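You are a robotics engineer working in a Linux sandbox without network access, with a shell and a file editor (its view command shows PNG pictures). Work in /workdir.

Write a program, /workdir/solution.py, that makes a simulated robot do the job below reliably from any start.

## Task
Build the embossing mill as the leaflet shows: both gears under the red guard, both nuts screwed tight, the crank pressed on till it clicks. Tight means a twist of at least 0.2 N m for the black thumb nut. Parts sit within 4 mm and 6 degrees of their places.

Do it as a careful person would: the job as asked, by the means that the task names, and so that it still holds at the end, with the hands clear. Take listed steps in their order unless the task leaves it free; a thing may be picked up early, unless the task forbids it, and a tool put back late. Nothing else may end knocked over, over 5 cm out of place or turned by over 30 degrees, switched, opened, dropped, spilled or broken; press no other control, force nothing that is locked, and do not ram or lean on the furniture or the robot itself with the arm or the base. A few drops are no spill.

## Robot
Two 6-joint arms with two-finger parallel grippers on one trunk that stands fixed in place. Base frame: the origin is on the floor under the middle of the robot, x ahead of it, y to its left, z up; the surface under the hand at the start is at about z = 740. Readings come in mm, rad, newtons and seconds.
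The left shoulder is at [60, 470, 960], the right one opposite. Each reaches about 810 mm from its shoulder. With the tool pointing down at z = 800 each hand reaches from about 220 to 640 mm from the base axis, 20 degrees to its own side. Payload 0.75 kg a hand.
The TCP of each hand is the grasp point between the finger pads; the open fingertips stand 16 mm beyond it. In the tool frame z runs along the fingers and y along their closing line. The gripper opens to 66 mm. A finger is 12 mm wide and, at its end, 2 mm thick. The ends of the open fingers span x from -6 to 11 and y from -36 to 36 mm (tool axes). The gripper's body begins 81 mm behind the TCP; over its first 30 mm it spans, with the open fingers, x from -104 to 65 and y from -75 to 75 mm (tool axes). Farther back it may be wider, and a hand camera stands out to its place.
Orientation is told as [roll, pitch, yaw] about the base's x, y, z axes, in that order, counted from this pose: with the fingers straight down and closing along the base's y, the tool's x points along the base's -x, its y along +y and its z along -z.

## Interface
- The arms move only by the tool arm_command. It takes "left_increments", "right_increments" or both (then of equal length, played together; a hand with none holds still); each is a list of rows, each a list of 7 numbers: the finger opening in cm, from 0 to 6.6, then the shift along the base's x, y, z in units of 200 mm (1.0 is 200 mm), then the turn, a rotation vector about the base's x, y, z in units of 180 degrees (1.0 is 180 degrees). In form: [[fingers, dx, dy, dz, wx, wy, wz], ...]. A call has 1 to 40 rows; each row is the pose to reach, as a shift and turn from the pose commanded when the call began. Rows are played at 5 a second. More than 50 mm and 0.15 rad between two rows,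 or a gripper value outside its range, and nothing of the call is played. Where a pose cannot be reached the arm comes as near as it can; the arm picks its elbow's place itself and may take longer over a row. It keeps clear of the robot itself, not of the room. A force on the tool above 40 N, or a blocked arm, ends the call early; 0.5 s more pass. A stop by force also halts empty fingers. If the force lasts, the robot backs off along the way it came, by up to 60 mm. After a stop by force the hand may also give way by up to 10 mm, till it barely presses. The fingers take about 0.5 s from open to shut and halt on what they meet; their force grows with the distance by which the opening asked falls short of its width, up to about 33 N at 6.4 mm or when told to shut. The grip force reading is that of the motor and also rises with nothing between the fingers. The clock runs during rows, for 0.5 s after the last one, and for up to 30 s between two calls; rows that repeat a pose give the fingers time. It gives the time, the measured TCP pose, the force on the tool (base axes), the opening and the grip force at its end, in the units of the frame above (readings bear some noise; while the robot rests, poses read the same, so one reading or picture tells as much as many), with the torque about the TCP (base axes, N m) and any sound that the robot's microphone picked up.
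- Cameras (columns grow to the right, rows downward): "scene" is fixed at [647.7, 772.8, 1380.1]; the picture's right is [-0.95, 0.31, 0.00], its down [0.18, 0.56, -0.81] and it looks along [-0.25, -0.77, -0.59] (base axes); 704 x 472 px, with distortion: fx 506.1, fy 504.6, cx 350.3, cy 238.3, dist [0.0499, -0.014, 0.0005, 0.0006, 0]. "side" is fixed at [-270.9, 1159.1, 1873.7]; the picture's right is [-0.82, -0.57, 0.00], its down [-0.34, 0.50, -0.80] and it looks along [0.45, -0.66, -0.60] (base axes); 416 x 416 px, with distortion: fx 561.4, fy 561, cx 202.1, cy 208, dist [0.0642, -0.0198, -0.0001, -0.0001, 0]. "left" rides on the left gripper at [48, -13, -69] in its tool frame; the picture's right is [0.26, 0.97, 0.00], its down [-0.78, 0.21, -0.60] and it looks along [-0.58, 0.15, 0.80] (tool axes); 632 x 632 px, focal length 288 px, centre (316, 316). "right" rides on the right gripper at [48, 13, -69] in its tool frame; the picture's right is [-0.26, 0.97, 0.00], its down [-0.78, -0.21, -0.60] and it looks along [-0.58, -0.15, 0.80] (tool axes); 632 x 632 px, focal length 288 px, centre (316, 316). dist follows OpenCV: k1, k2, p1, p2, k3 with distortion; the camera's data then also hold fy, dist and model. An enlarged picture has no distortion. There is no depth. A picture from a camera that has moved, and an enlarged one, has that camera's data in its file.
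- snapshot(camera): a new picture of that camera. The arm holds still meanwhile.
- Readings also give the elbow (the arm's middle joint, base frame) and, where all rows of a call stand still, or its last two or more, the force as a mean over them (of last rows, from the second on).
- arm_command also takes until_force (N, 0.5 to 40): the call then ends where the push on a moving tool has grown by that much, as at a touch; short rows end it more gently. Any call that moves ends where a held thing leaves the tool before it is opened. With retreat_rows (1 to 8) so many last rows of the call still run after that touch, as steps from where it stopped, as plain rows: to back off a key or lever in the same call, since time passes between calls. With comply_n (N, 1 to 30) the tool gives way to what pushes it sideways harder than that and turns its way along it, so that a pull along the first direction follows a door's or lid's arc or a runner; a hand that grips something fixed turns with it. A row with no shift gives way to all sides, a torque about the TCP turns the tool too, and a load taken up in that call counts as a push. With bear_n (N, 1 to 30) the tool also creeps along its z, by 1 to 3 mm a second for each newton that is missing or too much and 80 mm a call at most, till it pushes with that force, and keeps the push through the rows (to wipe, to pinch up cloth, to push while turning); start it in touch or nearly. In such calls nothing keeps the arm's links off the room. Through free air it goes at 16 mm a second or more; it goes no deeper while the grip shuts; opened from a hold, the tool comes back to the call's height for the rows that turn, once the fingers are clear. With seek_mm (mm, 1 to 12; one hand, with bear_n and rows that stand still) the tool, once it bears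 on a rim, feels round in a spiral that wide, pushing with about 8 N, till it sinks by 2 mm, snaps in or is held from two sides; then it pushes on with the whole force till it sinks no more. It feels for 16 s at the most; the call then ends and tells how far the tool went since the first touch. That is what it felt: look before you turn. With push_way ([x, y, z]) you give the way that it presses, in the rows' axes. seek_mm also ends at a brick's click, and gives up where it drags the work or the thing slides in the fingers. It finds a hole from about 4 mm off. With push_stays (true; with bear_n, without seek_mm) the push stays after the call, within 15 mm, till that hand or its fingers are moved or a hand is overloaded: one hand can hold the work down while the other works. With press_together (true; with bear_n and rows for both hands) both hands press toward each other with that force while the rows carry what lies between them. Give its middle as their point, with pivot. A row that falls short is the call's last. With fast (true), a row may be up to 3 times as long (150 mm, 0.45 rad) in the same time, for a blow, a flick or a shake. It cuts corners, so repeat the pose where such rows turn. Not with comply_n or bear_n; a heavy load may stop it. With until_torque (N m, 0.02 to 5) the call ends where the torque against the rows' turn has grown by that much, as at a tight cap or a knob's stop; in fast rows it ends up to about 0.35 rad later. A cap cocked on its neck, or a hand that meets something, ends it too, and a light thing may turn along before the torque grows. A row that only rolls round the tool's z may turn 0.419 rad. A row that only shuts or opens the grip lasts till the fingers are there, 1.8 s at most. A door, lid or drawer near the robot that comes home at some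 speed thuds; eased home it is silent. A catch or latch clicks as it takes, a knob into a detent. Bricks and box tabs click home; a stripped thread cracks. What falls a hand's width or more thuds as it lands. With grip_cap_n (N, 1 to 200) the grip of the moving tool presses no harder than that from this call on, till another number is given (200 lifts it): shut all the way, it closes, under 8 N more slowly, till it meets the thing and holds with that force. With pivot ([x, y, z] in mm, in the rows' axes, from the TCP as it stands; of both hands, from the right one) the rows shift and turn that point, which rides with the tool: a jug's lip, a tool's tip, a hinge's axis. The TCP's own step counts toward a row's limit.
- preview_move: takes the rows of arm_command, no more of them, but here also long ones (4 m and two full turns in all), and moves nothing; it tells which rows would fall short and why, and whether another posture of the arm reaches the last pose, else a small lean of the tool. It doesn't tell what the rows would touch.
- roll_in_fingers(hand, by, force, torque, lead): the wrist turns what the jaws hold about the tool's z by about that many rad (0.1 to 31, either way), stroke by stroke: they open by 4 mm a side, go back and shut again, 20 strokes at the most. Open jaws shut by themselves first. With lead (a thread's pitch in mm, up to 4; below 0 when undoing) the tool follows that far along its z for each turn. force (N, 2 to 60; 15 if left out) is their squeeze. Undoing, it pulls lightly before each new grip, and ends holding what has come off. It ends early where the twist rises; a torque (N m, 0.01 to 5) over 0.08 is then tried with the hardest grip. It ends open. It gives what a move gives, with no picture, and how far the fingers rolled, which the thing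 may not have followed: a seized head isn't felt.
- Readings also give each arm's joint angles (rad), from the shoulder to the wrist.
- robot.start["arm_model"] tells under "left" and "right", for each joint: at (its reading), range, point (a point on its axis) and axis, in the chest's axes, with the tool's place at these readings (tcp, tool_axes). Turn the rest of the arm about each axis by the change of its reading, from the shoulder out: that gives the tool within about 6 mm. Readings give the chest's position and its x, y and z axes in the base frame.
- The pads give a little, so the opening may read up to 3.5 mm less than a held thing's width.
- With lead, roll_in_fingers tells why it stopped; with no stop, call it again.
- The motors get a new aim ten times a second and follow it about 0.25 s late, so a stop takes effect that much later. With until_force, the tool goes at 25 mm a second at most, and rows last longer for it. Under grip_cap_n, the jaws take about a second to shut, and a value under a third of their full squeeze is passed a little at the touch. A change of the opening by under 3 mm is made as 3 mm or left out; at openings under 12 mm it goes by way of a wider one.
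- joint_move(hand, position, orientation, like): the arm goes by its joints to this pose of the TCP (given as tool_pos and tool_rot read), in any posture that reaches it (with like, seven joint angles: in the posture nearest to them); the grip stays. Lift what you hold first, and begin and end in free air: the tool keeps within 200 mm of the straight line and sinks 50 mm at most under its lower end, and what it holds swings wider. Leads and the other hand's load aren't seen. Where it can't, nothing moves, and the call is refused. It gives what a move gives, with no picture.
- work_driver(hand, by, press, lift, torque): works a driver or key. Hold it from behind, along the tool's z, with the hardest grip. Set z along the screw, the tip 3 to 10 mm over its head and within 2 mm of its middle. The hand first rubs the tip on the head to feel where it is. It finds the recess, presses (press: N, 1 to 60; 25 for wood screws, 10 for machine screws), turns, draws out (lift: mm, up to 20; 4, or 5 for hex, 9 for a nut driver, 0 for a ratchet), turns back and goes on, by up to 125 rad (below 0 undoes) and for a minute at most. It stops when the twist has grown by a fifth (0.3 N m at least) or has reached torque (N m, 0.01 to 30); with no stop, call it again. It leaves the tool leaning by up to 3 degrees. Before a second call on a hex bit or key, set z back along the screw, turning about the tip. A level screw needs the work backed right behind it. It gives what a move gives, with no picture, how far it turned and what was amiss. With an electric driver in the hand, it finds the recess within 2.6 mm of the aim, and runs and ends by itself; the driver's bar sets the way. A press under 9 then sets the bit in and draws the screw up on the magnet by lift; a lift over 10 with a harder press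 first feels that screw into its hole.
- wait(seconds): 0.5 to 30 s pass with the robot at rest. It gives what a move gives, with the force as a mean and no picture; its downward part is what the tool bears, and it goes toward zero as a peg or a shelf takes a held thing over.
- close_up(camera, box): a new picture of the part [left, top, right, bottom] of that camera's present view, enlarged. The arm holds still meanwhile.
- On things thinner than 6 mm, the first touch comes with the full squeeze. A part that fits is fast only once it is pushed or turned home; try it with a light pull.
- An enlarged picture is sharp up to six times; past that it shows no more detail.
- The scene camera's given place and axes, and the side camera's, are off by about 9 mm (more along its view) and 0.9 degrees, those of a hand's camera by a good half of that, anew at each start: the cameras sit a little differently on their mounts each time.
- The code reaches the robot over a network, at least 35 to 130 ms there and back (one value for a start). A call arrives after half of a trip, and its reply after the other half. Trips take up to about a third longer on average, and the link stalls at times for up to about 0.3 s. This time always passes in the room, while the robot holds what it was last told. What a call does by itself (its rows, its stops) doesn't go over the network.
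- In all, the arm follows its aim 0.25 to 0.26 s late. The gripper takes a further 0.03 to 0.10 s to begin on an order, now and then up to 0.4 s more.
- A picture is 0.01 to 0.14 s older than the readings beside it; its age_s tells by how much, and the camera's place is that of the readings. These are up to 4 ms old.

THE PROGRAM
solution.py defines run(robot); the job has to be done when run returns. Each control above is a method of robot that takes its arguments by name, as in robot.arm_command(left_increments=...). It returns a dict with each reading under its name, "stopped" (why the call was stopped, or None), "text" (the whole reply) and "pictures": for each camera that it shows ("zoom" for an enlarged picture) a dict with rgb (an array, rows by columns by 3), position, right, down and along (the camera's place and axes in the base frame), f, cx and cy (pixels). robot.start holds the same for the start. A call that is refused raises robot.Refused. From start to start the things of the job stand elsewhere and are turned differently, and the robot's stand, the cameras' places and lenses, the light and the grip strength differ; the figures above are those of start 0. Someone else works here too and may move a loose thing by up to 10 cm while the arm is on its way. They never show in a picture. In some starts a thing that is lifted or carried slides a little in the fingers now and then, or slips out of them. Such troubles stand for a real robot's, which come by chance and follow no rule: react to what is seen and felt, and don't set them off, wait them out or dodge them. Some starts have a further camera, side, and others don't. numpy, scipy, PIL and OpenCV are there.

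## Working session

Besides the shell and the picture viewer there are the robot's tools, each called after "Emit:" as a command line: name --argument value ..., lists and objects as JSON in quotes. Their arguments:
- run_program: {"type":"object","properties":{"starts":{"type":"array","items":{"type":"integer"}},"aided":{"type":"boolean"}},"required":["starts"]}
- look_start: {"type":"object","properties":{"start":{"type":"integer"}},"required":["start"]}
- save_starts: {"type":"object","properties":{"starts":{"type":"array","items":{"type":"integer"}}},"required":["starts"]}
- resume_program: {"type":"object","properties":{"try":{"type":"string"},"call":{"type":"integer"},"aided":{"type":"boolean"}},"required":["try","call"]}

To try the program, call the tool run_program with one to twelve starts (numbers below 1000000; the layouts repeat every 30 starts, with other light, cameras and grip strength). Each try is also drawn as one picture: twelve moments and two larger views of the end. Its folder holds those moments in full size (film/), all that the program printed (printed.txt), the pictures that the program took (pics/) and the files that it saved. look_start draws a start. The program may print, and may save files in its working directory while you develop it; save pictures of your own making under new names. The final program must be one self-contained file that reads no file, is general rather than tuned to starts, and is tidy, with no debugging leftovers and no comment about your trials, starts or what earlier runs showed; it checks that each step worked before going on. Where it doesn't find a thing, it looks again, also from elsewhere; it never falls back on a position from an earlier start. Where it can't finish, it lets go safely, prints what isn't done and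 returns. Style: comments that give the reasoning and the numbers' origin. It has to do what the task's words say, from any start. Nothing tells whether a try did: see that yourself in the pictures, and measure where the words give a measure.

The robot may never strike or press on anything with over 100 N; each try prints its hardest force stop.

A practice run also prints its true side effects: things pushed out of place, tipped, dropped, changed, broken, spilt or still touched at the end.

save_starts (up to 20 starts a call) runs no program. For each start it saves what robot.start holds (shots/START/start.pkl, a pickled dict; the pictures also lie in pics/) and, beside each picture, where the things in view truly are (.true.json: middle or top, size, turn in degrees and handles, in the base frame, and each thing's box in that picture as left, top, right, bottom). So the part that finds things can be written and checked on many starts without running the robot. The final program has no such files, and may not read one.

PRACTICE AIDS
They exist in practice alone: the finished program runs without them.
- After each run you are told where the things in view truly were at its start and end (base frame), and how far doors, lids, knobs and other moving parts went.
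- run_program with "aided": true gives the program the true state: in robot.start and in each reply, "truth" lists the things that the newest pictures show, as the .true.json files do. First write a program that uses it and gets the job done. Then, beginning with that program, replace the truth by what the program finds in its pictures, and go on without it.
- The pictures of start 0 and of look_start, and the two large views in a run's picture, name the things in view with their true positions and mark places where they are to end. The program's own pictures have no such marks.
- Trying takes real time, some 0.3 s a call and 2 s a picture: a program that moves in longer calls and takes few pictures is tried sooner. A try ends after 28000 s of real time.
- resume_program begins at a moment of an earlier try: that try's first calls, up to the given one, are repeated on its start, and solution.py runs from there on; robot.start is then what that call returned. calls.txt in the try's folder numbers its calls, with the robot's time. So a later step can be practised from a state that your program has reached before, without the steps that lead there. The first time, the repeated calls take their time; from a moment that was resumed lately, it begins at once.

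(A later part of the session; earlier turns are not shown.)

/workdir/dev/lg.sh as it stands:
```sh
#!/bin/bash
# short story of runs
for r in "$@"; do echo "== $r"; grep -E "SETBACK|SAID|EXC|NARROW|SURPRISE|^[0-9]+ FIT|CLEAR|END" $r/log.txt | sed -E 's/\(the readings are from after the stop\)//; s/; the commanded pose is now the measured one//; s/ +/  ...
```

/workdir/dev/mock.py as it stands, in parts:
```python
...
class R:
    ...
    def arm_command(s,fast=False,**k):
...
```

```bash
cd /workdir; dev/lg.sh runs/030_*; grep -A16 EXC runs/030_start101/log.txt | tail -12; grep -A16 EXC runs/030_start102/log.txt | tail -12
```

```text
== runs/030_start100
92 CLEAR spacer 2.0 left [310.0 190.0 755.5] 
138  (left hand): the force on the tool passed its limit at 40 N 
169  (right hand): the force on the tool passed its limit at 40 N 
   x18
407 END 560.3 cpu 130 
surveyed:92@161 cpu 100 MB 236
== runs/030_start101
86 CLEAR bronze 2.54 left [330.0 450.0 746.9] 
113  (left hand): the held thing left the tool 
118 SETBACK the base is not where it was @slide_base><genexpr>>pull>check_base
122 SURPRISE 95.99 0.81 
277  the left tool went since the first touch: [-0.3, 1.3, -47.6] 
375 EXC run
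375 END 590.1 cpu 168 
surveyed:86@177 dragged:167@298 bronze:196@340 bronze:217@369 steel:251@413 spacer:283@468 spacer:312@507 brass:346@551 white:374@586 cpu 168 MB 237
== runs/030_start102
85 CLEAR spacer 2.01 left [460.0 450.0 755.5] 
100 CLEAR nut 2.0 left [350.0 310.0 747.0] 
129  (right hand): the held thing left the tool 
134 SETBACK the base is not where it was @slide_base><genexpr>>pull>check_base
189  (right hand): the force on the tool passed its limit at 40 N 
   x5
323  heard: thud | (left hand): the held thing left the tool 
323 SETBACK the arm was stopped on its way @fill>fit>__init__>travel
550  the left tool went since the first touch: [-1.2, 1.4, -11.2] | (left hand): it sank and bears again, or is held from two sides 
585  the right tool went since the first touch: [-0.6, -0.1, -14.5] | (right hand): it sank and bears again, or is held from two sides 
622 FIT out of reach 
622 SETBACK out of reach @fill>fit>back_out>go>move>follow
860 EXC run
860 END 1288.6 cpu 194 
surveyed:85@172 dragged:269@427 bronze:295@460 bronze:370@564 steel:411@612 spacer:440@649 spacer:467@684 brass:505@731 white:528@762 white:556@806 plate:591@854 nut:722@1060 nut:823@1236 guard:844@1261 cpu 188 MB 219
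== runs/030_start112
107  (left hand): the held thing left the tool 
112 SETBACK the base is not where it was @slide_base><genexpr>>pull>check_base
184 NARROW 0.06 [19.28215042114258, 8.649993896484375] 
221 SETBACK no grip reaches the part @fill>choose_step
   x13
324 END 493.1 cpu 173 
surveyed:95@189 dragged:174@300 bronze:205@341 cpu 143 MB 248
== runs/030_start117
92 CLEAR white 2.01 left [280.0 240.0 749.0] 
120  (left hand): the held thing left the tool 
125 SURPRISE 47.51 0.73 
226  the left tool went since the first touch: [-0.6, 1.1, -0.1] 
230 FIT it sticks on its way in 
231 SETBACK it sticks on its way in @fill>fit>insert>lower
503  (left hand): the force on the tool passed its limit at 40 N 
659 NARROW 1.67 [9.746711730957031, 20.0] 
826  heard: snap 
851 END 1302.8 cpu 194 
surveyed:92@181 dragged:170@294 bronze:201@334 bronze:261@433 steel:291@471 spacer:321@513 spacer:345@546 brass:372@580 white:395@607 white:419@636 plate:443@666 nut:527@811 nut:642@998 guard:696@1079 table:744@1155 table:781@1211 crank:836@1288 cpu 192 MB 235
== runs/030_start92
137  (right hand): the held thing left the tool 
142 SETBACK the base is not where it was @slide_base><genexpr>>pull>check_base
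478 SETBACK it is not where it was @fill>pick>check_place
521 FIT out of reach 
521 SETBACK out of reach @fill>fit>back_out>go>move>follow
811 FIT it does not go in 
812 SETBACK it does not go in @fill>fit>insert>tip_in
813 NARROW 4.02 [4.805307388305664, 20.0] 
859 FIT it does not go in 
860 SETBACK it does not go in @fill>fit>insert>tip_in
861 NARROW 5.78 [2.886983871459961, 20.0] 
985  heard: snap 
989 NARROW 1.96 [16.952512741088867, 20.0] 
1018 END 1526.6 cpu 214 
surveyed:125@212 dragged:215@349 bronze:247@392 bronze:275@430 steel:309@472 spacer:339@514 spacer:367@548 brass:394@582 white:419@615 white:448@649 plate:474@681 nut:624@918 nut:736@1104 guard:772@1153 table:889@1348 table:941@1428 crank:995@1503 table:1017@1523 cpu 214 MB 290
== runs/030_start93
79 CLEAR spacer 2.0 left [310.0 360.0 755.5] 
232  the left tool went since the first touch: [-0.8, 0.7, -61.3] | (left hand): it sank and bears again, or is held from two sides 
354 SETBACK it is not where it was @fill>pick>check_place
408  the left tool went since the first touch: [-0.6, 1.1, -4.4] | (left hand): it sank and bears again, or is held from two sides 
628 SETBACK no grip reaches the part @fill>choose_step
   x14
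756 END 1178.2 cpu 167 
surveyed:79@153 dragged:174@291 bronze:206@341 bronze:238@394 steel:276@442 spacer:302@479 spacer:323@506 brass:348@537 white:383@581 white:414@637 plate:442@672 nut:541@834 nut:628@989 cpu 138 MB 228
== runs/030_start94
283  the left tool went since the first touch: [0.4, 0.5, -36.7] | (left hand): it sank and bears again, or is held from two sides 
388 SETBACK it is not where it was @fill>pick>check_place
504 SETBACK there is no room for the fingers @fill>pick
651 SETBACK no grip reaches the part @fill>choose_step
   x12
732 END 1090.8 cpu 193 
surveyed:87@170 dragged:119@217 bronze:144@254 bronze:183@316 steel:213@355 spacer:245@396 spacer:291@462 brass:314@492 white:337@520 white:359@545 plate:382@574 nut:501@753 nut:620@939 cpu 165 MB 234
== runs/030_start96
89 CLEAR white 2.0 left [310.0 450.0 749.0] 
104 SETBACK the base cannot be pulled into reach @slide_base
   x23
131 END 257.3 cpu 160 
surveyed:89@175 cpu 120 MB 230
== runs/030_start98
98 CLEAR white 2.01 left [460.0 450.0 749.0] 
153  (right hand): the force on the tool passed its limit at 40 N 
   x2
410  the left tool went since the first touch: [0.0, 0.5, -14.4] | (left hand): it sank and bears again, or is held from two sides 
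441  the left tool went since the first touch: [0.4, 0.5, -9.1] | (left hand): it sank and bears again, or is held from two sides 
688 NARROW 3.8 [0.7399053844793775, 11.772107519913899] 
696 NARROW 0.95 [7.24787759081499, 20.0] 
744 SURPRISE 45.53 0.83 
772 FIT it does not go in 
773 SETBACK it does not go in @fill>fit>insert>tip_in
774 NARROW 5.02 [2.2406673431396484, 20.0] 
778  left hand out of reach, approached as far as the arm can: row 4 (row 4: the arm would meet the robot's body; short by 4.0 mm and 0.0 rad) 
781 NARROW 0.2 [9.956310483350297, 20.0] 
820  the left forearm leant on something, up to 18 N | (left hand): the arm was blocked 
820 SETBACK the arm was stopped on its way @fill>pick>approach>travel
822  the left forearm leant on something, up to 28 N 
822 NARROW 9.76 [11.783899535370551, 4.148404016102518] 
823  the left forearm leant on something, up to 19 N | (left hand): the arm was blocked 
823 SETBACK the arm was stopped on its way @fill>pick>approach>travel
825  the left forearm leant on something, up to 30 N | (left hand): the arm was blocked 
909  heard: snap 
913 NARROW 0.47 [17.874658584594727, 20.0] 
933 END 1371.8 cpu 184 
surveyed:98@169 dragged:201@318 bronze:238@365 bronze:259@391 steel:299@439 spacer:327@475 spacer:356@511 brass:384@547 white:416@591 white:447@630 plate:472@661 nut:568@828 nut:672@987 guard:732@1077 table:819@1221 table:863@1285 crank:919@1361 cpu 182 MB 243
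    ~~~~~~~~~^^
  File "solution.py", line 2736, in build
    self.assemble()
    ~~~~~~~~~~~~~^^
  File "solution.py", line 2742, in assemble
    self.persist(lambda: self.fill(seat), 14)
    ~~~~~~~~~~~~^^^^^^^^^^^^^^^^^^^^^^^^^^^^^
  File "solution.py", line 2553, in persist
    if action():
       ~~~~~~^^
  File "solution.py", line 2742, in <lambda>
    self.persist(lambda: self.fill(seat), 14)
    ~~~~~~~~~^^
  File "solution.py", line 2736, in build
    self.assemble()
    ~~~~~~~~~~~~~^^
  File "solution.py", line 2742, in assemble
    self.persist(lambda: self.fill(seat), 14)
    ~~~~~~~~~~~~^^^^^^^^^^^^^^^^^^^^^^^^^^^^^
  File "solution.py", line 2553, in persist
    if action():
       ~~~~~~^^
  File "solution.py", line 2742, in <lambda>
    self.persist(lambda: self.fill(seat), 14)
```

```bash
cd /workdir && for s in 101 102; do grep -A40 EXC runs/030_start$s/log.txt | tail -14 | grep -v "\^\^"; done; echo; for s in 101 93 94; do grep -B12 -A3 "since the first touch" runs/030_start$s/log.txt | grep -E "HOVER|DOWN|LOWERED|FELT|since" | cut -c1-140; echo; done
```

```text
    self.persist(lambda: self.fill(seat), 14)
  File "solution.py", line 2707, in fill
    self.pick(step.arm, part, step.grip)
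  File "solution.py", line 2023, in pick
    self.approach(arm, thing, g)
  File "solution.py", line 2002, in approach
    hand_clearance(backed(T, b), arm.opening, others) > 3 for b in range(back, 30, -15)):
TypeError: 'float' object cannot be interpreted as an integer
 
375 END 590.1 cpu 168 
    self.persist(lambda: self.fill(seat), 14)
  File "solution.py", line 2707, in fill
    self.pick(step.arm, part, step.grip)
  File "solution.py", line 2023, in pick
    self.approach(arm, thing, g)
  File "solution.py", line 2002, in approach
    hand_clearance(backed(T, b), arm.opening, others) > 3 for b in range(back, 30, -15)):
TypeError: 'float' object cannot be interpreted as an integer
 
860 END 1288.6 cpu 194 

270   DOWN [0.2 0.6 0.0] over entry -3.26 left 46.64 [ 0.2  0.0 -0.1] [  4.0 -10.6   4.0] 
272   HOVER [ 0.3 -1.0  0.0] over entry 2.5 left 52.4 [-0.1 -0.0 -0.1] [ 0.2  0.5 -1.6] 
274   HOVER [ 0.3 -1.1  0.0] over entry 4.24 left 54.14 [-0.1 -0.1  0.1] [ 0.3 -1.3 -2.7] 
276   DOWN [0.5 1.3 0.0] over entry -2.82 left 47.08 [-0.0  0.4 -0.1] [ 3.0 -8.8  3.5] 
277     SAID arm_command the left tool went since the first touch: [-0.3, 1.3, -47.6] 
279   FELT [-0.5  1.9  0.0] over entry -50.4 left -0.5 [-0.2  0.9 -0.0] [-1.3  1.9 -0.3] 

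225   DOWN [0.7 1.2 0.0] over entry -2.31 left 61.59 [ 0.3  0.4 -0.1] [-2.2  7.1 -0.1] 
227   HOVER [0.9 1.2 0.0] over entry 2.56 left 66.46 [0.2 0.1 0.0] [ 0.4 -1.0 -2.1] 
229   HOVER [0.6 0.2 0.0] over entry 2.94 left 66.84 [-0.2 -0.1 -0.2] [-2.3  4.9 -3.7] 
231   DOWN [0.5 1.0 0.0] over entry -2.7 left 61.2 [ 0.5  0.5 -0.4] [ 2.1 -4.0  5.3] 
232     SAID arm_command the left tool went since the first touch: [-0.8, 0.7, -61.3] | stopped in row 2 (left hand): it sank and bears agai
234   FELT [0.2 0.3 0.0] over entry -63.49 left 0.41 [ 0.4 -0.4 -0.2] [ 1.6 -1.1 -3.3] 
401   HOVER [-0.2  0.5  0.0] over entry 2.81 left 21.71 [0.8 0.1 0.0] [-0.8  2.0 -2.1] 
403   DOWN [-0.0  0.5  0.0] over entry -8.69 left 10.21 [-0.1 -0.3 -0.1] [ 0.0  0.1 -2.2] 
405   LOWERED [0.2 0.7 0.0] over entry -7.81 left 11.09 [ 0.2 -0.5 -0.2] [-0.5  0.2  1.6] 
407   LOWERED [0.3 0.7 0.0] over entry -7.66 left 11.24 [ 0.3 -0.4 -0.2] [ 1.0 -0.9  3.2] 
408     SAID arm_command the left tool went since the first touch: [-0.6, 1.1, -4.4] | stopped in row 2 (left hand): it sank and bears again
410   FELT [-0.3  0.3  0.0] over entry -11.82 left 7.08 [ 1.1 -2.7  0.7] [  9.4 -11.3   1.1] 

276   DOWN [0.5 0.3 0.0] over entry -3.73 left 46.17 [ 0.3  0.3 -0.1] [ 1.4 -0.8  3.5] 
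278   HOVER [ 0.5 -0.1  0.0] over entry -0.08 left 49.82 [-0.1  0.2 -0.0] [-1.0  1.2 -3.0] 
280   HOVER [ 0.6 -1.1  0.0] over entry 1.32 left 51.22 [-0.3 -0.2 -0.1] [ 1.6 -2.2 -1.8] 
282   DOWN [0.3 0.5 0.0] over entry -3.74 left 46.16 [-0.0 -0.3 -0.2] [ 0.9 -0.1  4.1] 
283     SAID arm_command the left tool went since the first touch: [0.4, 0.5, -36.7] | stopped in row 2 (left hand): it sank and bears again
285   FELT [-0.2  1.0  0.0] over entry -40.05 left 9.85 [ 0.3  0.8 -0.6] [ 0.4  0.3 -0.2] 
```

```bash
cd /workdir && grep -E "pull|PLACE|SERIES|SETBACK" runs/030_start100/log.txt | cut -c1-130 | head -32; echo; grep -E "pull|PLACE|SERIES|SETBACK|left the" runs/030_start101/log.txt | cut -c1-130 | head -12;  grep -E "pull|PLACE|SERIES|SETBACK" runs/030_start96/log.txt | cut -c1-130 | head -4; grep FIXT runs/030_start96/log.txt
```

```text
107 PLACE [560.8 -29.6  80.4] 855.44 
107 SERIES [(np.float64(7.45469723863989), array([-44.0,   0.0]), array([-9.7,  2.6]), np.int64(22))] 
107 pull right [-44.0   0.0] [-9.7  2.6] 22 22 47.8 22.5 
116   pulled [-7.4  8.3  0.5] [27.8  1.9  0.2] 48.6 [522.2 -19.5  67.0]  
118   pulled [-8.8  5.8  0.3] [17.0 -3.5 -0.5] 48.6 [491.5 -18.7  54.4]  
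120   pulled [-8.5  5.2 -1.5] [20.2  0.5  0.1] 48.6 [460.8 -16.8  42.0]  
122   pulled [-7.2  4.4 -1.2] [20.3  3.7  1.0] 48.6 [427.8 -15.4  30.3]  
124   pulled [-6.6  3.8 -1.5] [13.6 -6.9  0.1] 48.6 [420.5 -16.4  25.2]  
129 PLACE [431.6 -18.5  25.3] 534.75 
129 SERIES [(np.float64(7.112688873511864), array([44.0,  0.0]), array([-7.1, -7.1]), np.int64(22))] 
129 pull left [44.0  0.0] [-7.1 -7.1] 22 22 13.4 33.75 
138   pulled [-35.9 -36.9   1.9] [ 1.1 -0.3  0.2] 14.0 [395.7 -54.5  24.1] stopped in row 9 (left hand): the force on the tool pas
143 PLACE [431.4 -19.9  25.4] 535.47 
143 SERIES [(np.float64(5.091793231496783), array([44.0,  0.0]), array([-7.1, -7.1]), np.int64(19))] 
143 pull right [44.0  0.0] [-7.1 -7.1] 19 19 47.8 22.5 
152   pulled [-6.3 -0.8 -4.6] [21.6 20.0 -0.9] 48.6 [393.9 -51.1  19.2]  
154   pulled [-6.2  1.3 -4.6] [11.2  5.0  0.3] 48.6 [364.4 -81.2  11.6]  
156   pulled [-7.6 -2.7 -5.7] [16.4 13.9  0.7] 48.6 [ 337.5 -110.1    2.2]  
158   pulled [-7.0 -4.6 -6.2] [20.0 20.9  0.2] 48.6 [ 322.1 -130.2   -6.1]  
163 PLACE [ 335.7 -127.5   -4.7] 448.43 
163 SERIES [(np.float64(1.8298429044156006), array([-44.0,   0.0]), array([2.6, 9.7]), np.int64(18))] 
163 pull right [-44.0   0.0] [2.6 9.7] 18 18 47.8 22.5 
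169   pulled [11.4 40.2  1.1] [11.0 14.6 -0.2] 48.6 [346.7 -88.8 -18.0] stopped in row 4 (right hand): the force on the tool passe
174 PLACE [ 336.3 -122.0   -6.4] 437.36 
174 SERIES [(np.float64(4.6028992936390685), array([-44.0,   0.0]), array([5.0, 8.7]), np.int64(17))] 
174 pull right [-44.0   0.0] [5.0 8.7] 17 17 13.4 11.25 
181   pulled [24.1 39.0 -0.6] [ 7.8 11.7 -0.5] 14.0 [362.3 -86.9 -16.9] stopped in row 4 (right hand): the force on the tool passe
186 PLACE [ 336.5 -120.5   -6.9] 434.08 
186 SERIES [(np.float64(3.6989752719652285), array([-44.0,   0.0]), array([5.0, 8.7]), np.int64(17))] 
186 pull right [-44.0   0.0] [5.0 8.7] 17 17 13.4 11.25 
192   pulled [24.2 40.9  0.2] [ 6.9 10.4  0.6] 14.0 [362.6 -85.8 -17.5] stopped in row 3 (right hand): the force on the tool passe
197 PLACE [ 337.1 -119.6   -7.3] 431.91 

101 PLACE [ 546.4  -16.1 -108.8] 309.86 
101 SERIES [(np.float64(5.246938981768551), array([-44.0,   0.0]), array([-10.0,   0.0]), np.int64(19))] 
101 pull left [-44.0   0.0] [-10.0   0.0] 19 19 13.4 33.75 
107   pulled [-5.1 -2.8 -1.1] [15.0  4.1  0.8] 13.9 [507.6 -14.1 -94.9]  
109   pulled [-5.1 -1.4 -0.8] [ 24.8 -15.0  -0.4] 13.9 [475.4  -8.9 -81.7]  
111   pulled [-5.3 -0.5 -1.5] [15.8 -1.0  0.4] 13.9 [443.0  -2.8 -70.3]  
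113     SAID arm_command stopped in row 6 (left hand): the held thing left the tool; the commanded pose is now the measured one 
113   pulled [ 7.5 11.2  1.6] [ 1.4 -3.4  0.4] 0.0 [420.4   3.8 -63.0] stopped in row 6 (left hand): the held thing left the tool;
118 SETBACK the base is not where it was  @slide_base><genexpr>>pull>check_base
122 PLACE [452.5   0.0 -70.1] 218.33 
122 SERIES [(np.float64(4.932894948258385), array([44.0,  0.0]), array([-10.0,   0.0]), np.int64(12))] 
122 pull right [44.0  0.0] [-10.0   0.0] 12 12 13.4 11.25 
104 PLACE [602.0 -28.7  99.3] 896.89 
104 SERIES [(np.float64(2.7697933243974164), array([44.0,  0.0]), array([-9.7, -2.6]), np.int64(22))] 
104 SETBACK the base cannot be pulled into reach  @slide_base
106 PLACE [602.0 -28.7  99.3] 896.89 
89 FIXTURES [ 384.5 -217.5  432.1 -475.2  688.0 -427.9  640.4 -170.2] [409.0 135.0 667.0 135.0 667.0 397.0 409.0 397.0] [613.0 381.0 613.0 231.0 659.0 231.0 659.0 381.0] [ 707.0 -223.0  739.0 -223.0  739.0  203.0  707.0  203.0] [305.0  20.0  -1.6] 
```

```bash
cd /workdir && for s in 102 112 117 92; do grep -E "pull|PLACE" runs/030_start$s/log.txt | grep -B7 -A1 "left the tool" | grep -v SERIES | cut -c1-100; echo; done; for s in 102 98; do grep -E "pull|PLACE" runs/030_start$s/log.txt | grep -B2 "force on" | grep -v "^--" | cut -c1-100 | head -7; echo; done
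```

```text
116 PLACE [ 630.3 -109.4    1.1] 668.12 
116 pull right [-44.0   0.0] [-8.7  5.0] 22 22 47.8 33.75 
125   pulled [-9.3 11.3 -4.0] [ 12.5 -11.4  -1.0] 48.5 [586.9 -88.8  -5.2]  
127   pulled [-8.9  9.7 -5.2] [  3.1 -24.4  -0.5] 48.5 [552.7 -79.2 -11.2]  
129   pulled [ 19.8 -19.3   1.3] [3.3 6.0 0.8] 0.0 [520.3 -68.0 -15.8] stopped in row 12 (right hand
134 SETBACK the base is not where it was  @slide_base><genexpr>>pull>check_base

95 PLACE [ 543.8    5.4 -103.8] 286.95 
95 pull left [-44.0   0.0] [-10.0   0.0] 20 20 13.4 22.5 
103   pulled [-6.5 -3.1 -0.5] [21.4 -7.8 -0.5] 13.9 [504.5   7.8 -90.2]  
105   pulled [-6.4 -2.5 -1.4] [15.6  2.6  0.6] 13.9 [472.5  13.6 -78.1]  
107   pulled [ 1.3 10.6  2.7] [-3.0  6.6  0.2] 0.0 [440.6  21.2 -67.7] stopped in row 7 (left hand):
112 SETBACK the base is not where it was  @slide_base><genexpr>>pull>check_base

108 PLACE [576.6 -10.9 -25.3] 499.11 
108 pull left [-44.0   0.0] [-9.7  2.6] 17 17 47.8 33.75 
114   pulled [-3.5 -1.3  1.8] [15.1 -3.6 -1.4] 48.6 [529.0   3.8 -23.1]  
116   pulled [-3.8  0.3  1.1] [16.9 -6.9  0.2] 48.6 [487.3  18.3 -21.5]  
118   pulled [-4.5  0.3 -0.1] [16.9 -6.3 -2.9] 48.3 [447.2  31.6 -20.2]  
120   pulled [12.9  7.7  4.9] [ 1.3 -1.6  0.2] 0.0 [440.8  34.2 -19.7] stopped in row 6 (left hand):
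125 PLACE [457.7  29.8 -20.3] 396.25 

125 PLACE [484.1 -12.2  91.3] 804.29 
125 pull right [-44.0   0.0] [-9.7  2.6] 22 22 13.4 11.25 
133   pulled [-6.4  4.1 -1.4] [22.6  7.4  0.9] 13.9 [445.7  -4.2  77.6]  
135   pulled [-7.5  3.2 -2.7] [15.0 -3.0  0.5] 13.9 [414.2  -2.3  64.8]  
137   pulled [ 5.3 -9.2 -1.9] [1.6 4.2 0.4] 0.0 [384.2  -1.5  54.6] stopped in row 8 (right hand): t
142 SETBACK the base is not where it was  @slide_base><genexpr>>pull>check_base

183 PLACE [ 358.6  -44.7 -101.1] 122.85 
183 pull right [-44.0   0.0] [-7.1  7.1] 8 8 47.8 11.25 
189   pulled [-35.3  26.8   2.2] [5.4 7.8 3.7] 48.9 [331.3  -9.6 -90.7] stopped in row 12 (right han
194 PLACE [ 358.4  -42.3 -100.3] 117.9 
194 pull right [-44.0   0.0] [-7.1  7.1] 7 7 47.8 11.25 
201   pulled [-36.1  22.9  -4.3] [4.4 5.7 2.8] 48.7 [331.1  -7.3 -89.9] stopped in row 12 (right han
206 PLACE [358.4 -39.4 -99.3] 112.44 

147 PLACE [ 298.3 -105.5  -30.1] 334.85 
147 pull right [-44.0   0.0] [5.0 8.7] 15 15 47.8 11.25 
153   pulled [21.6 36.0  1.4] [10.5 18.6  0.1] 48.8 [317.6 -70.3 -43.3] stopped in row 4 (right hand
158 pull right [-44.0   0.0] [8.7 5.0] 12 12 47.8 0.0 
165   pulled [ 7.4 -0.8 -1.8] [-18.6 -14.6  -4.1] 48.4 [337.8 -82.7 -44.1]  
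167   pulled [20.5  8.1 -1.4] [11.2 16.4  3.1] 48.4 [364.8 -62.6 -56.0] stopped in row 8 (right hand
```

```bash
cd /workdir && grep -n "gap" runs/030_start100/log.txt | sed -n 2,5p; sed -n '/^16[6-9]/p' runs/030_start100/calls.txt | cut -c1-260; grep -E "^(18[3-9]|19[0-4]) " runs/030_start102/log.txt | cut -c1-150; ls runs/030_start102/fit | wc -l; grep -E "^18[89]" runs/030_start102/calls.txt | cut -c1-900
```

```text
74:115 gap 48.6 47.8 
93:137 gap 14.0 13.4 
105:151 gap 48.2 47.8 
121:168 gap 48.6 47.8 
166 267.0 s arm_command
167 268.3 s arm_command
168 269.5 s arm_command
169 270.8 s arm_command
183 base 0.72 784 #40
183 PLACE [ 358.6  -44.7 -101.1] 122.85 
183 SERIES [(np.float64(5.805882502697204), array([-44.0,   0.0]), array([-7.1,  7.1]), np.int64(8))] 
183 pull right [-44.0   0.0] [-7.1  7.1] 8 8 47.8 11.25 
184 travel [1.2 0.4 0.4] [ 1.5  0.1  0.6 -0.4  4.2 -3.2]  
185 base 0.71 539 #41
187 settle [-1.5  0.8 -1.2] [-0.1  0.1  0.2] [-2.9 -3.4  2.5 -0.5 -2.4  1.1]  
188 gap 48.5 47.8 
189     SAID arm_command stopped in row 12 (right hand): the force on the tool passed its limit at 40 N (the readings are from after the stop); the co
189   pulled [-35.3  26.8   2.2] [5.4 7.8 3.7] 48.9 [331.3  -9.6 -90.7] stopped in row 12 (right hand): the force on the tool passed its limit at 40 N
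190 base 0.67 444 #42
194 base 0.74 477 #43
194 PLACE [ 358.4  -42.3 -100.3] 117.9 
194 SERIES [(np.float64(5.961160705260807), array([-44.0,   0.0]), array([-7.1,  7.1]), np.int64(7))] 
194 pull right [-44.0   0.0] [-7.1  7.1] 7 7 47.8 11.25 
348
188 316.5 s arm_command
189 319.5 s arm_command
```

```bash
cd /workdir && cp solution.py /tmp/sol_030.py && cat > solution.py <<'EOF'
import numpy as np
np.set_printoptions(suppress=True,precision=1,linewidth=200)
def run(robot):
    p0=np.array(robot.start['right_tool_pos']); out=open('exp.txt','w')
    def go(d,n,tag):
        print(tag,file=out)
        for k in range(n):
            r=robot.arm_command(right_increments=[[0,*(np.array(d)/200),0,0,0]])
            print('  ',np.array(r['right_tool_pos'])-p0,np.array(r['right_wrist_force']),np.array(r['right_wrist_torque']),r['right_finger_gap'],(r['stopped'] or '')[:60],file=out,flush=True)
            if r['stopped']: break
    go((-4.2,4.2,0),12,'tangential')
    go((4.2,-4.2,0),5,'relax')
    go((2.2,3.4,0),9,'push')
    go((-2.2,-3.4,0),14,'pull')
    go((0,0,4),5,'up')
    go((2.2,3.4,0),12,'push up')
    go((4.2,-4.2,0),10,'tang up')
EOF
```

```text
(no output)
```

Emit:
resume_program --try "030_start102" --call 188

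```text
start 102: the program ran to its end; ended at 366 s after 63 calls; force stops 1, the hardest at 40 N; side effects: mill base is still touched; picture: runs/031_start102/film.png
truly, at the start (base frame, mm): mill base middle [619.0, -111.0, 798.0], turned 1.0 degrees; bronze bearing middle [461.0, 86.0, 755.0], turned 93.0 degrees; bronze bearing middle [605.0, 160.0, 755.0], turned -161.0 degrees; black spacer bearing middle [359.0, 109.0, 755.0], turned -13.0 degrees; black spacer bearing middle [568.0, 293.0, 763.0], turned -25.0 degrees; white top bearing middle [487.0, 251.0, 757.0], turned -6.0 degrees; white top bearing middle [544.0, 347.0, 756.0], turned 153.0 degrees; plain steel roller middle [484.0, -304.0, 769.0], turned 175.0 degrees; engraved brass roller middle [550.0, -319.0, 769.0], turned 175.0 degrees; top plate middle [638.0, -307.0, 760.0], turned -95.0 degrees; feed table middle [647.0, 380.0, 755.0], turned 0.0 degrees; feed table middle [763.0, 282.0, 755.0], turned -81.0 degrees; gear guard middle [573.0, 235.0, 797.0], turned 0.0 degrees; black thumb nut middle [414.0, 79.0, 747.0], turned 123.0 degrees; black thumb nut middle [629.0, 257.0, 755.0], turned -107.0 degrees; crank middle [626.0, -437.0, 758.0], turned -5.0 degrees
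truly, at the end (base frame, mm): mill base middle [335.0, -26.0, 798.0], turned -103.0 degrees; bronze bearing middle [461.0, 86.0, 755.0], turned 93.0 degrees; bronze bearing middle [605.0, 160.0, 755.0], turned -161.0 degrees; black spacer bearing middle [457.0, 449.0, 755.0], turned 90.0 degrees; black spacer bearing middle [568.0, 293.0, 763.0], turned -25.0 degrees; white top bearing middle [487.0, 251.0, 757.0], turned -6.0 degrees; white top bearing middle [544.0, 347.0, 756.0], turned 153.0 degrees; plain steel roller middle [484.0, -304.0, 769.0], turned 175.0 degrees; engraved brass roller middle [550.0, -319.0, 769.0], turned 175.0 degrees; top plate middle [638.0, -307.0, 760.0], turned -95.0 degrees; feed table middle [647.0, 380.0, 755.0], turned 0.0 degrees; feed table middle [763.0, 282.0, 755.0], turned -81.0 degrees; gear guard middle [573.0, 235.0, 797.0], turned 0.0 degrees; black thumb nut middle [349.0, 309.0, 747.0], turned 125.0 degrees; black thumb nut middle [629.0, 257.0, 755.0], turned -107.0 degrees; crank middle [626.0, -437.0, 758.0], turned -5.0 degrees
```

```bash
cd /workdir && cat $(ls -d runs/031*)/exp.txt; cp /tmp/sol_030.py solution.py
```

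```text
tangential
   [-0.1 -0.1  0. ] [-0.5 -5.3  1.3] [0.4 0.6 0.3] 48.5 
   [-0.3 -0.1  0.1] [ -6.4 -17.8   0.1] [0.5 0.1 0.1] 48.5 
   [-0.4 -0.1  0. ] [ -5.8 -21.7  -0.5] [0.4 0.6 0.3] 48.5 
   [-0.5  0.1 -0.1] [ -6.5 -25.8  -0.2] [0.4 0.6 0.3] 48.5 
   [-0.9  0.3 -0.2] [ -7.2 -32.7  -0.2] [0.3 0.5 0.4] 48.5 
   [-1.   0.5 -0.4] [ -5.7 -35.9   2.6] [0.3 0.5 0.3] 48.5 
   [-2.4  5.8 -0.3] [ -3.7 -32.    0.8] [-0.   0.3  0.4] 48.7 
   [-4.2  8.4 -0.4] [  2.3 -24.7  -0.2] [-0.1  0.8  0.6] 48.9 
   [-5.9 12.2 -0.2] [ -0.4 -33.    5.9] [-0.3  0.3  0.3] 49.1 
   [-6.8 13.5 -0.3] [ -0.5 -34.    0.1] [0.2 0.4 0.4] 49.1 
   [-13.5  21.7   0.1] [  3.6 -24.3   0.4] [-0.3  0.2  0.4] 49.6 
   [-13.5  22.    0. ] [  1.1 -31.9  -0.1] [0.2 0.3 0.4] 49.6 
relax
   [-16.3  25.4   0.3] [  9.  -14.3   0.1] [-0.4  0.5  0.4] 49.6 
   [-16.1  25.5   0.3] [14.9  0.4  3.6] [-0.6  0.2  0.3] 49.6 
   [-16.   25.6   0.2] [16.4  6.2  2.5] [-0.6  0.1  0.3] 49.6 
   [-16.   25.6   0.3] [14.1  9.1  0.6] [-0.5 -0.1  0.3] 49.4 
   [-15.8  25.5   0.3] [17.  15.4 -0.1] [-0.4 -0.1  0.3] 49.1 
push
   [-16.   25.5   0.5] [ -3.  -13.3  -1.9] [ 0.3 -0.1  0.3] 49.1 
   [-15.9  25.8   0.4] [ -8.4 -22.4   0.8] [ 0.1 -0.2  0.1] 49.1 
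   [-15.8  26.7   0.2] [-13.7 -32.2   3.8] [0.2 0.1 0.2] 49.1 
   [-15.1  30.   -0.1] [-16.5 -36.3   4.7] [0.1 0.  0.3] 48.9 
   [-14.2  33.7  -0.6] [4.  6.4 3.9] [ 0.1 -0.1 -0.1] 48.5 stopped in row 1 (right hand): the force on the tool passed 
pull
   [-14.3  33.4  -0.6] [13.  20.  -0.4] [-0.2  0.6  0.2] 48.5 
   [-14.4  33.   -0.6] [19.3 27.7 -0.3] [-0.1  0.6  0.3] 48.5 
   [-15.3  30.6  -0.3] [20.2 30.6 -0.2] [-0.1  0.5  0.3] 48.7 
   [-17.2  26.3  -0.4] [19.9 29.8 -0.4] [-0.1  0.5  0.3] 48.7 
   [-19.2  22.4   0. ] [20.9 29.7  0.8] [-0.   0.5  0.4] 48.7 
   [-20.8  19.   -0.1] [20.1 29.   0.2] [-0.1  0.5  0.5] 48.7 
   [-22.5  15.6   0.2] [20.5 29.1  0. ] [-0.1  0.5  0.5] 48.7 
   [-24.8  11.6   0.1] [20.6 28.4  0.1] [-0.1  0.5  0.5] 48.7 
   [-26.    9.    0.4] [20.2 28.8 -0.8] [-0.   0.5  0.5] 48.7 
   [-28.    5.3   0.6] [20.5 28.6 -0.7] [-0.1  0.5  0.5] 48.5 
   [-29.9   1.9   0.5] [20.  27.6 -0.5] [-0.1  0.7  0.5] 48.5 
   [-32.5  -2.1   0.6] [20.6 27.  -0.6] [-0.1  0.7  0.5] 48.5 
   [-35.1  -5.6   0.8] [20.8 26.6  0.1] [-0.1  0.7  0.5] 48.5 
   [-37.2  -9.2   0.6] [20.3 26.7 -0.2] [-0.2  0.5  0.4] 48.5 
up
   [-37.9  -9.9   1. ] [16.7 23.8 -4.7] [ 0.5 -0.3  0.2] 48.5 
   [-39.3 -11.6   0.7] [15.  20.4 -5.8] [ 0.6 -0.1  0.1] 48.5 
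   [-41.1 -13.6   1. ] [13.6 18.4 -7. ] [ 0.5 -0.2  0.2] 48.5 
   [-42.8 -15.2   1.3] [ 12.9  17.2 -12. ] [ 0.3 -0.1  0.2] 48.5 
   [-44.  -16.6   1.5] [ 9.5 12.2 -9. ] [0.6 0.2 0.3] 48.5 
push up
   [-45.1 -17.8   3.1] [ -7.  -11.2 -16.8] [ 0.4 -0.3  0.1] 48.5 
   [-45.1 -17.5   2.8] [-10.8 -16.8 -16.1] [ 0.2 -0.3  0.1] 48.5 
   [-44.2 -16.5   2.5] [-13.8 -23.2 -13.3] [ 0.3 -0.3 -0. ] 48.5 
   [-41.5 -13.7   2.9] [-17.4 -24.8 -11.3] [ 0.  -0.6 -0.3] 48.5 
   [-39.1  -9.5   3.3] [-16.5 -26.3 -10. ] [ 0.1 -0.6 -0.3] 48.5 
   [-37.3  -6.7   3.6] [-16.4 -26.6  -7.7] [ 0.2 -0.6 -0.4] 48.5 
   [-35.2  -2.6   4.2] [-16.7 -28.5  -8.8] [ 0.1 -0.6 -0.4] 48.5 
   [-32.9   1.3   4.9] [-17.6 -29.1  -7.1] [ 0.2 -0.5 -0.5] 48.5 
   [-30.3   5.9   5.6] [-18.8 -29.7  -5.4] [ 0.2 -0.6 -0.5] 48.5 
   [-28.3   8.9   5.9] [-18.5 -29.8  -6.1] [ 0.2 -0.5 -0.4] 48.5 
   [-26.5  12.4   6.6] [-19.1 -30.4  -5. ] [ 0.2 -0.4 -0.4] 48.5 
   [-24.2  16.5   7.3] [-20.8 -31.2  -3.6] [ 0.2 -0.3 -0.4] 48.5 
tang up
   [-24.1  16.6   7.3] [-15.4 -19.1  -4.2] [-0.1 -0.5 -0.5] 48.5 
   [-23.9  16.8   7.4] [-6.4 -0.9 -1.5] [-0.6 -0.2 -0.5] 48.5 
   [-23.6  16.9   7.3] [-0.8 11.   1.2] [-0.6 -0.1 -0.4] 48.5 
   [-23.5  17.    7.4] [-2.9 13.7  0.1] [-0.5 -0.2 -0.5] 48.7 
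   [-23.3  16.9   7.4] [-2.2 18.6 -1.7] [-0.4 -0.3 -0.6] 48.7 
   [-23.2  16.9   7.5] [-3.3 21.6 -2.8] [-0.5 -0.4 -0.6] 48.7 
   [-23.1  16.8   7.4] [-6.1 23.  -3.8] [-0.3 -0.5 -0.7] 48.7 
   [-23.1  16.6   7.5] [-4.4 29.3 -5.6] [-0.3 -0.3 -0.7] 48.9 
   [-23.1  16.4   7.6] [-5.7 31.1 -5.6] [-0.3 -0.1 -0.7] 48.9 
   [-23.1  16.3   7.6] [-12.2  25.6  -7.9] [ 0.2 -0.5 -0.9] 48.9 
```

```bash
cd /workdir && grep -E "^(7[3-9][0-9]|8[0-3][0-9]) " runs/030_start98/log.txt | grep -vE " (local|base|settle) " | cut -c1-175
```

```text
732 see guard 0.82 128 [-0.5 -0.7 -0.1] [-0.3 -0.2 -0.0] [297.6  57.4 744.7] #308
732 SITS [ 0.7 -0.6 -0.1] 0.34 
732 CHECKPOINT guard 1077.3 cpu 160 MB 243 
732 PLAN table 2.61 left True [ 0.0 50.0  4.8] 
733 travel [ 0.8 -2.8 -0.6] [-3.9 -0.2 -1.8 -2.8 11.1 -3.1]  
734 see table 0.58 143 [-1.0 -0.6  5.8] [1.2 2.1 0.7] [523.9 311.2 747.4] #309
736 see table 0.61 156 [ 1.4 -1.3  0.8] [-1.3 -1.4 -0.3] [525.3 309.9 748.2] #310
739 gap 57.2 58.0 
741 held 0.56 10 [-1.5 -0.7 -0.9] [ 0.7 -1.4  0.7] 57.2 #311
742 travel [-0.7 -0.3  1.6] [ 0.7  0.9  3.8 -5.5 -6.1 -0.9]  
743 held 0.66 0 [-0.0  0.6  0.1] [-0.7 -0.0 -0.5] 57.2 #312
744    SURPRISE 45.53 0.83 
744 room 0.24 2.56 
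744 side [-1.0  0.0  0.0] 0.23 inf 
746 held 0.73 0 [-0.3 -0.2  0.2] [ 0.5 -0.1  0.3] 57.2 #314
746   LEANED [ 2.6 -7.1  0.0] over entry 9.94 left 21.84 [-13.2  -9.6  -0.8] [-6.8  9.6 -3.7] 
746      corner 0 [-0.1 -4.5  1.5] 
748 held 0.75 0 [ 0.3 -0.2 -0.4] [-0.1  0.1 -0.0] 57.2 #316
748   TIPPED [-0.3  2.9  0.0] over entry -0.25 left 11.65 [-2.9 -1.9  0.2] [ 11.8 -14.6   6.7] 
750 held 0.8 0 [-0.3 -0.3  0.2] [ 0.6 -0.1  0.3] 57.2 #318
750   LEANED [-0.1 -6.7  0.0] over entry 6.7 left 18.6 [-13.2  -9.6  -0.6] [-1.8  1.6 -2.1] 
750      corner 0 [-2.8 -4.1 -1.8] 
752 held 0.76 0 [-1.1  0.5 -0.6] [-0.8 -1.2 -0.4] 57.2 #320
752   TIPPED [1.0 2.4 0.0] over entry -0.05 left 11.85 [-4.1 -2.8  0.5] [ 6.4 -7.4  2.1] 
754 held 0.8 0 [-0.1 -0.5  0.1] [0.9 0.0 0.5] 57.2 #322
754   LEANED [ 0.1 -6.8  0.0] over entry 5.95 left 17.85 [-12.8  -9.3  -0.4] [ 0.6 -0.5 -3.9] 
754      corner 3 [-2.6 -1.2 -2.5] 
756 held 0.66 10 [ 2.9  0.2 -3.7] [-0.1  1.1  0.0] 57.2 #324
756   TIPPED [-0.7  0.9  0.0] over entry 1.54 left 13.44 [-2.1 -1.8  0.1] [-1.9  4.0  0.7] 
758 held 0.8 0 [-5.7 -0.2  2.4] [ 0.2 -4.0 -0.0] 57.2 #326
758   LEANED [ 1.2 -6.8  0.0] over entry 6.13 left 18.03 [-16.9 -10.0  -0.2] [ 4.0 -4.3 -3.0] 
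758      corner -3 [-1.5 -7.2 -2.4] 
760 held 0.79 3 [-3.6  0.6 -2.3] [-0.9 -4.1 -0.5] 57.2 #328
760   TIPPED [0.6 0.4 0.0] over entry 0.49 left 12.39 [-7.2 -2.7 -0.0] [-7.5 11.3 -1.8] 
762 held 0.82 0 [-0.3 -0.0  0.3] [ 0.4 -0.1  0.2] 57.2 #330
762   LEANED [ 0.1 -5.6  0.0] over entry 5.83 left 17.73 [-13.0  -9.8  -0.2] [ 2.2 -3.6 -2.5] 
762      corner 0 [-2.6 -3.0 -2.7] 
764 held 0.79 0 [ 0.5 -0.0 -0.3] [-0.3  0.3 -0.2] 57.2 #332
764   TIPPED [-0.6  3.2  0.0] over entry -0.09 left 11.81 [-2.8 -1.9  0.1] [-1.9  4.6  1.1] 
766 held 0.8 0 [-0.6 -0.4  0.3] [ 0.7 -0.3  0.3] 57.2 #334
766   LEANED [  0.5 -11.3   0.0] over entry 4.92 left 16.82 [-13.3  -9.4  -0.4] [-4.4  6.2 -4.0] 
766      corner 5 [-2.2 -3.7 -3.6] 
768 held 0.81 0 [-0.6  0.3 -1.3] [-0.6 -1.1 -0.3] 57.2 #336
768   TIPPED [-0.7 -4.0  0.0] over entry 0.24 left 12.14 [-4.2 -2.3  0.2] [-5.7 11.1 -1.5] 
770 held 0.84 0 [-0.2  0.8  0.2] [-0.9 -0.1 -0.5] 57.2 #338
770   LEANED [2.6 0.8 0.0] over entry 7.86 left 19.76 [-13.2 -11.0   0.6] [ 1.1 -1.0 -2.4] 
770      corner -5 [-0.1 -1.6 -0.6] 
772 held 0.85 0 [-0.7 -0.5 -0.6] [ 0.6 -0.9  0.2] 57.2 #340
772   TIPPED [-0.5  5.0  0.0] over entry -0.23 left 11.67 [-3.8 -1.2 -0.2] [-7.1 11.3 -0.6] 
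772 FIT it does not go in 
773 SETBACK it does not go in  @fill>fit>insert>tip_in
774    NARROW 5.02 [2.2406673431396484, 20.0] 
775 travel [-1.5  0.8  0.5] [-1.9  5.1 -4.8  0.5 -1.7  3.2]  
776 held 0.63 10 [27.2  0.1 10.5] [ 0.5 29.1  0.0] 57.2 #342
778     SAID arm_command left hand out of reach, approached as far as the arm can: row 4 (row 4: the arm would meet the robot's body; short by 4.0 mm and 0.0 rad) 
781 see table 0.71 199 [-1.8 -0.9 -3.8] [ 0.1 -0.1  0.1] [248.7 307.9 739.0] #343
781 PLAN table 2.67 left True [ 0.0 50.0  4.8] 
781    NARROW 0.2 [9.956310483350297, 20.0] 
782 travel [ 3.6 -2.5 -1.1] [ 3.0 -9.8  5.2 -1.7 15.7  6.3]  
783 see table 0.73 154 [-0.3  0.5 -1.9] [ 0.4 -0.1  0.1] [248.4 308.4 737.1] #344
785 see table 0.66 174 [0.1 0.1 1.2] [-0.5  0.3 -0.2] [248.5 308.5 738.3] #345
788 gap 57.2 58.0 
790 held 0.71 10 [-1.6  1.1 -0.9] [-1.0 -0.2 -0.8] 57.2 #346
791 travel [ 1.6 -0.3  0.0] [  5.8 -27.1  52.5 -11.2 -41.6   6.0]  
792 held 0.55 10 [ 5.0 -1.0  1.1] [1.1 4.8 0.1] 57.2 #347
793 room 0.52 5.95 
793 side [-1.0  0.0  0.0] 0.54 inf 
795 held 0.69 0 [-0.2  0.0  0.1] [ 0.4 -0.4  0.7] 57.2 #349
795   LEANED [ 1.6 -4.6  0.0] over entry 9.21 left 21.11 [-12.6 -10.1  -1.0] [ 4.1 -4.4 -1.0] 
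795      corner 0 [-1.1 -2.0  0.7] 
797 held 0.64 0 [-0.4  0.1 -0.2] [-0.4 -0.5 -0.1] 57.2 #351
797   TIPPED [ 0.3 -0.1  0.0] over entry -0.42 left 11.48 [-3.0 -2.3 -0.0] [-10.6  14.0  -1.7] 
799 held 0.7 0 [-0.0 -0.1  0.1] [0.3 0.0 0.1] 57.2 #353
799   LEANED [-0.8 -3.9  0.0] over entry 6.89 left 18.79 [-12.2  -9.9  -0.2] [-7.0  7.3 -4.1] 
799      corner 0 [-3.5 -1.3 -1.6] 
801 held 0.68 0 [-0.2  0.4 -0.1] [-0.7 -0.3 -0.3] 57.2 #355
801   TIPPED [ 1.9 -0.2  0.0] over entry 0.26 left 12.16 [-2.8 -2.8  0.4] [ 6.2 -8.2  1.2] 
803 held 0.71 0 [-0.1 -0.5  0.1] [ 0.8 -0.0  0.4] 57.2 #357
803   LEANED [-0.7 -7.4  0.0] over entry 8.02 left 19.92 [-12.4  -9.3  -0.7] [-2.2  2.5 -3.1] 
803      corner 3 [-3.4 -1.8 -0.5] 
805 held 0.72 0 [-2.1  0.1 -1.0] [-0.5 -2.2 -0.3] 57.2 #359
805   TIPPED [-0.2 -4.5  0.0] over entry 0.27 left 12.17 [-5.0 -2.5  0.3] [-1.4  3.5  1.0] 
807 held 0.72 0 [-0.3  0.1  0.3] [ 0.2 -0.0  0.1] 57.2 #361
807   LEANED [-0.4 -2.0  0.0] over entry 6.4 left 18.3 [-12.3 -10.0  -0.4] [ 1.2  0.4 -2.7] 
807      corner -3 [-3.1 -2.4 -2.1] 
809 held 0.78 0 [-0.2  0.1 -0.2] [-0.4 -0.3 -0.2] 57.2 #363
809   TIPPED [0.2 5.7 0.0] over entry -0.38 left 11.52 [-2.7 -2.4  0.2] [ 2.3 -1.9  1.7] 
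811 held 0.71 0 [-0.0 -0.2  0.2] [0.5 0.1 0.3] 57.2 #365
811   LEANED [ 0.6 -3.1  0.0] over entry 9.86 left 21.76 [-12.1  -9.8  -0.2] [-0.3  2.0 -2.1] 
811      corner 0 [-2.1 -0.5  1.4] 
813 held 0.74 0 [-0.6 -0.3 -0.7] [ 0.1 -0.8  0.0] 57.2 #367
813   TIPPED [-0.0 -0.5  0.0] over entry -8.75 left 3.15 [-3.6 -1.7 -0.0] [  9.2 -13.6  -2.5] 
815 held 0.76 0 [ 0.8  0.0 -0.6] [-0.0  0.7 -0.1] 57.2 #369
815   STOOD [-0.1  1.2  0.0] over entry -11.96 left -0.06 [ 1.9 -0.7  0.1] [ 10.8 -16.6   0.8] 
819 see table 0.79 140 [-0.2 -0.4 -0.4] [-0.4  0.1  0.3] [351.5  -2.1 744.4] #372
819 SITS [ 0.4 -0.2 -0.4] 0.5 
819 CHECKPOINT table 1221.7 cpu 171 MB 243 
819 PLAN table 3.58 left False [250.0 240.0 740.0] 
820     SAID arm_command the left forearm leant on something, up to 18 N | stopped in row 10 (left hand): the arm was blocked; the commanded pose is now the measured one 
820 travel [ 0.1  4.1 -3.6] [ 16.3 -16.8   8.9 -21.2 -11.9  -1.6] stopped in row 10 (left hand): the arm was blocked; the commanded pose is now the measured one 
820 SETBACK the arm was stopped on its way  @fill>pick>approach>travel
822     SAID arm_command the left forearm leant on something, up to 28 N 
822 PLAN table 3.85 left False [250.0 240.0 740.0] 
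822    NARROW 9.76 [11.783899535370551, 4.148404016102518] 
823     SAID arm_command the left forearm leant on something, up to 19 N | stopped in row 2 (left hand): the arm was blocked; the commanded pose is now the measured one 
823 travel [  6.4 -10.5 -58.7] [  -93.4   -59.0   -60.3   153.2   218.4 -3311.4] stopped in row 2 (left hand): the arm was blocked; the commanded pose is now the measured one 
823 SETBACK the arm was stopped on its way  @fill>pick>approach>travel
825     SAID arm_command the left forearm leant on something, up to 30 N | stopped in row 5 (left hand): the arm was blocked; the commanded pose is now the measured one 
825 PLAN table 4.51 left False [250.0 240.0 740.0] 
826 travel [ -6.0  -0.7 -11.7] [ -0.2 -17.3 -11.8   1.9  -1.3  -0.9]  
827 see table 0.67 188 [-2.4 -2.3  0.6] [-0.1 -0.0 -0.0] [557.6 410.1 748.1] #373
829 see table 0.7 169 [-0.1  0.6  0.5] [ 0.2  0.2 -0.2] [557.6 410.8 748.5] #374
832 gap 57.2 58.0 
834 held 0.68 10 [-2.2 -0.5 -0.8] [ 0.7 -1.1  0.3] 57.2 #375
835 travel [-2.4 -0.3 -5.3] [  3.3   2.8 -20.3 -13.1  32.5  -2.7]  
836 held 0.62 0 [-0.1 -0.8  0.3] [0.5 0.2 0.6] 57.2 #376
```

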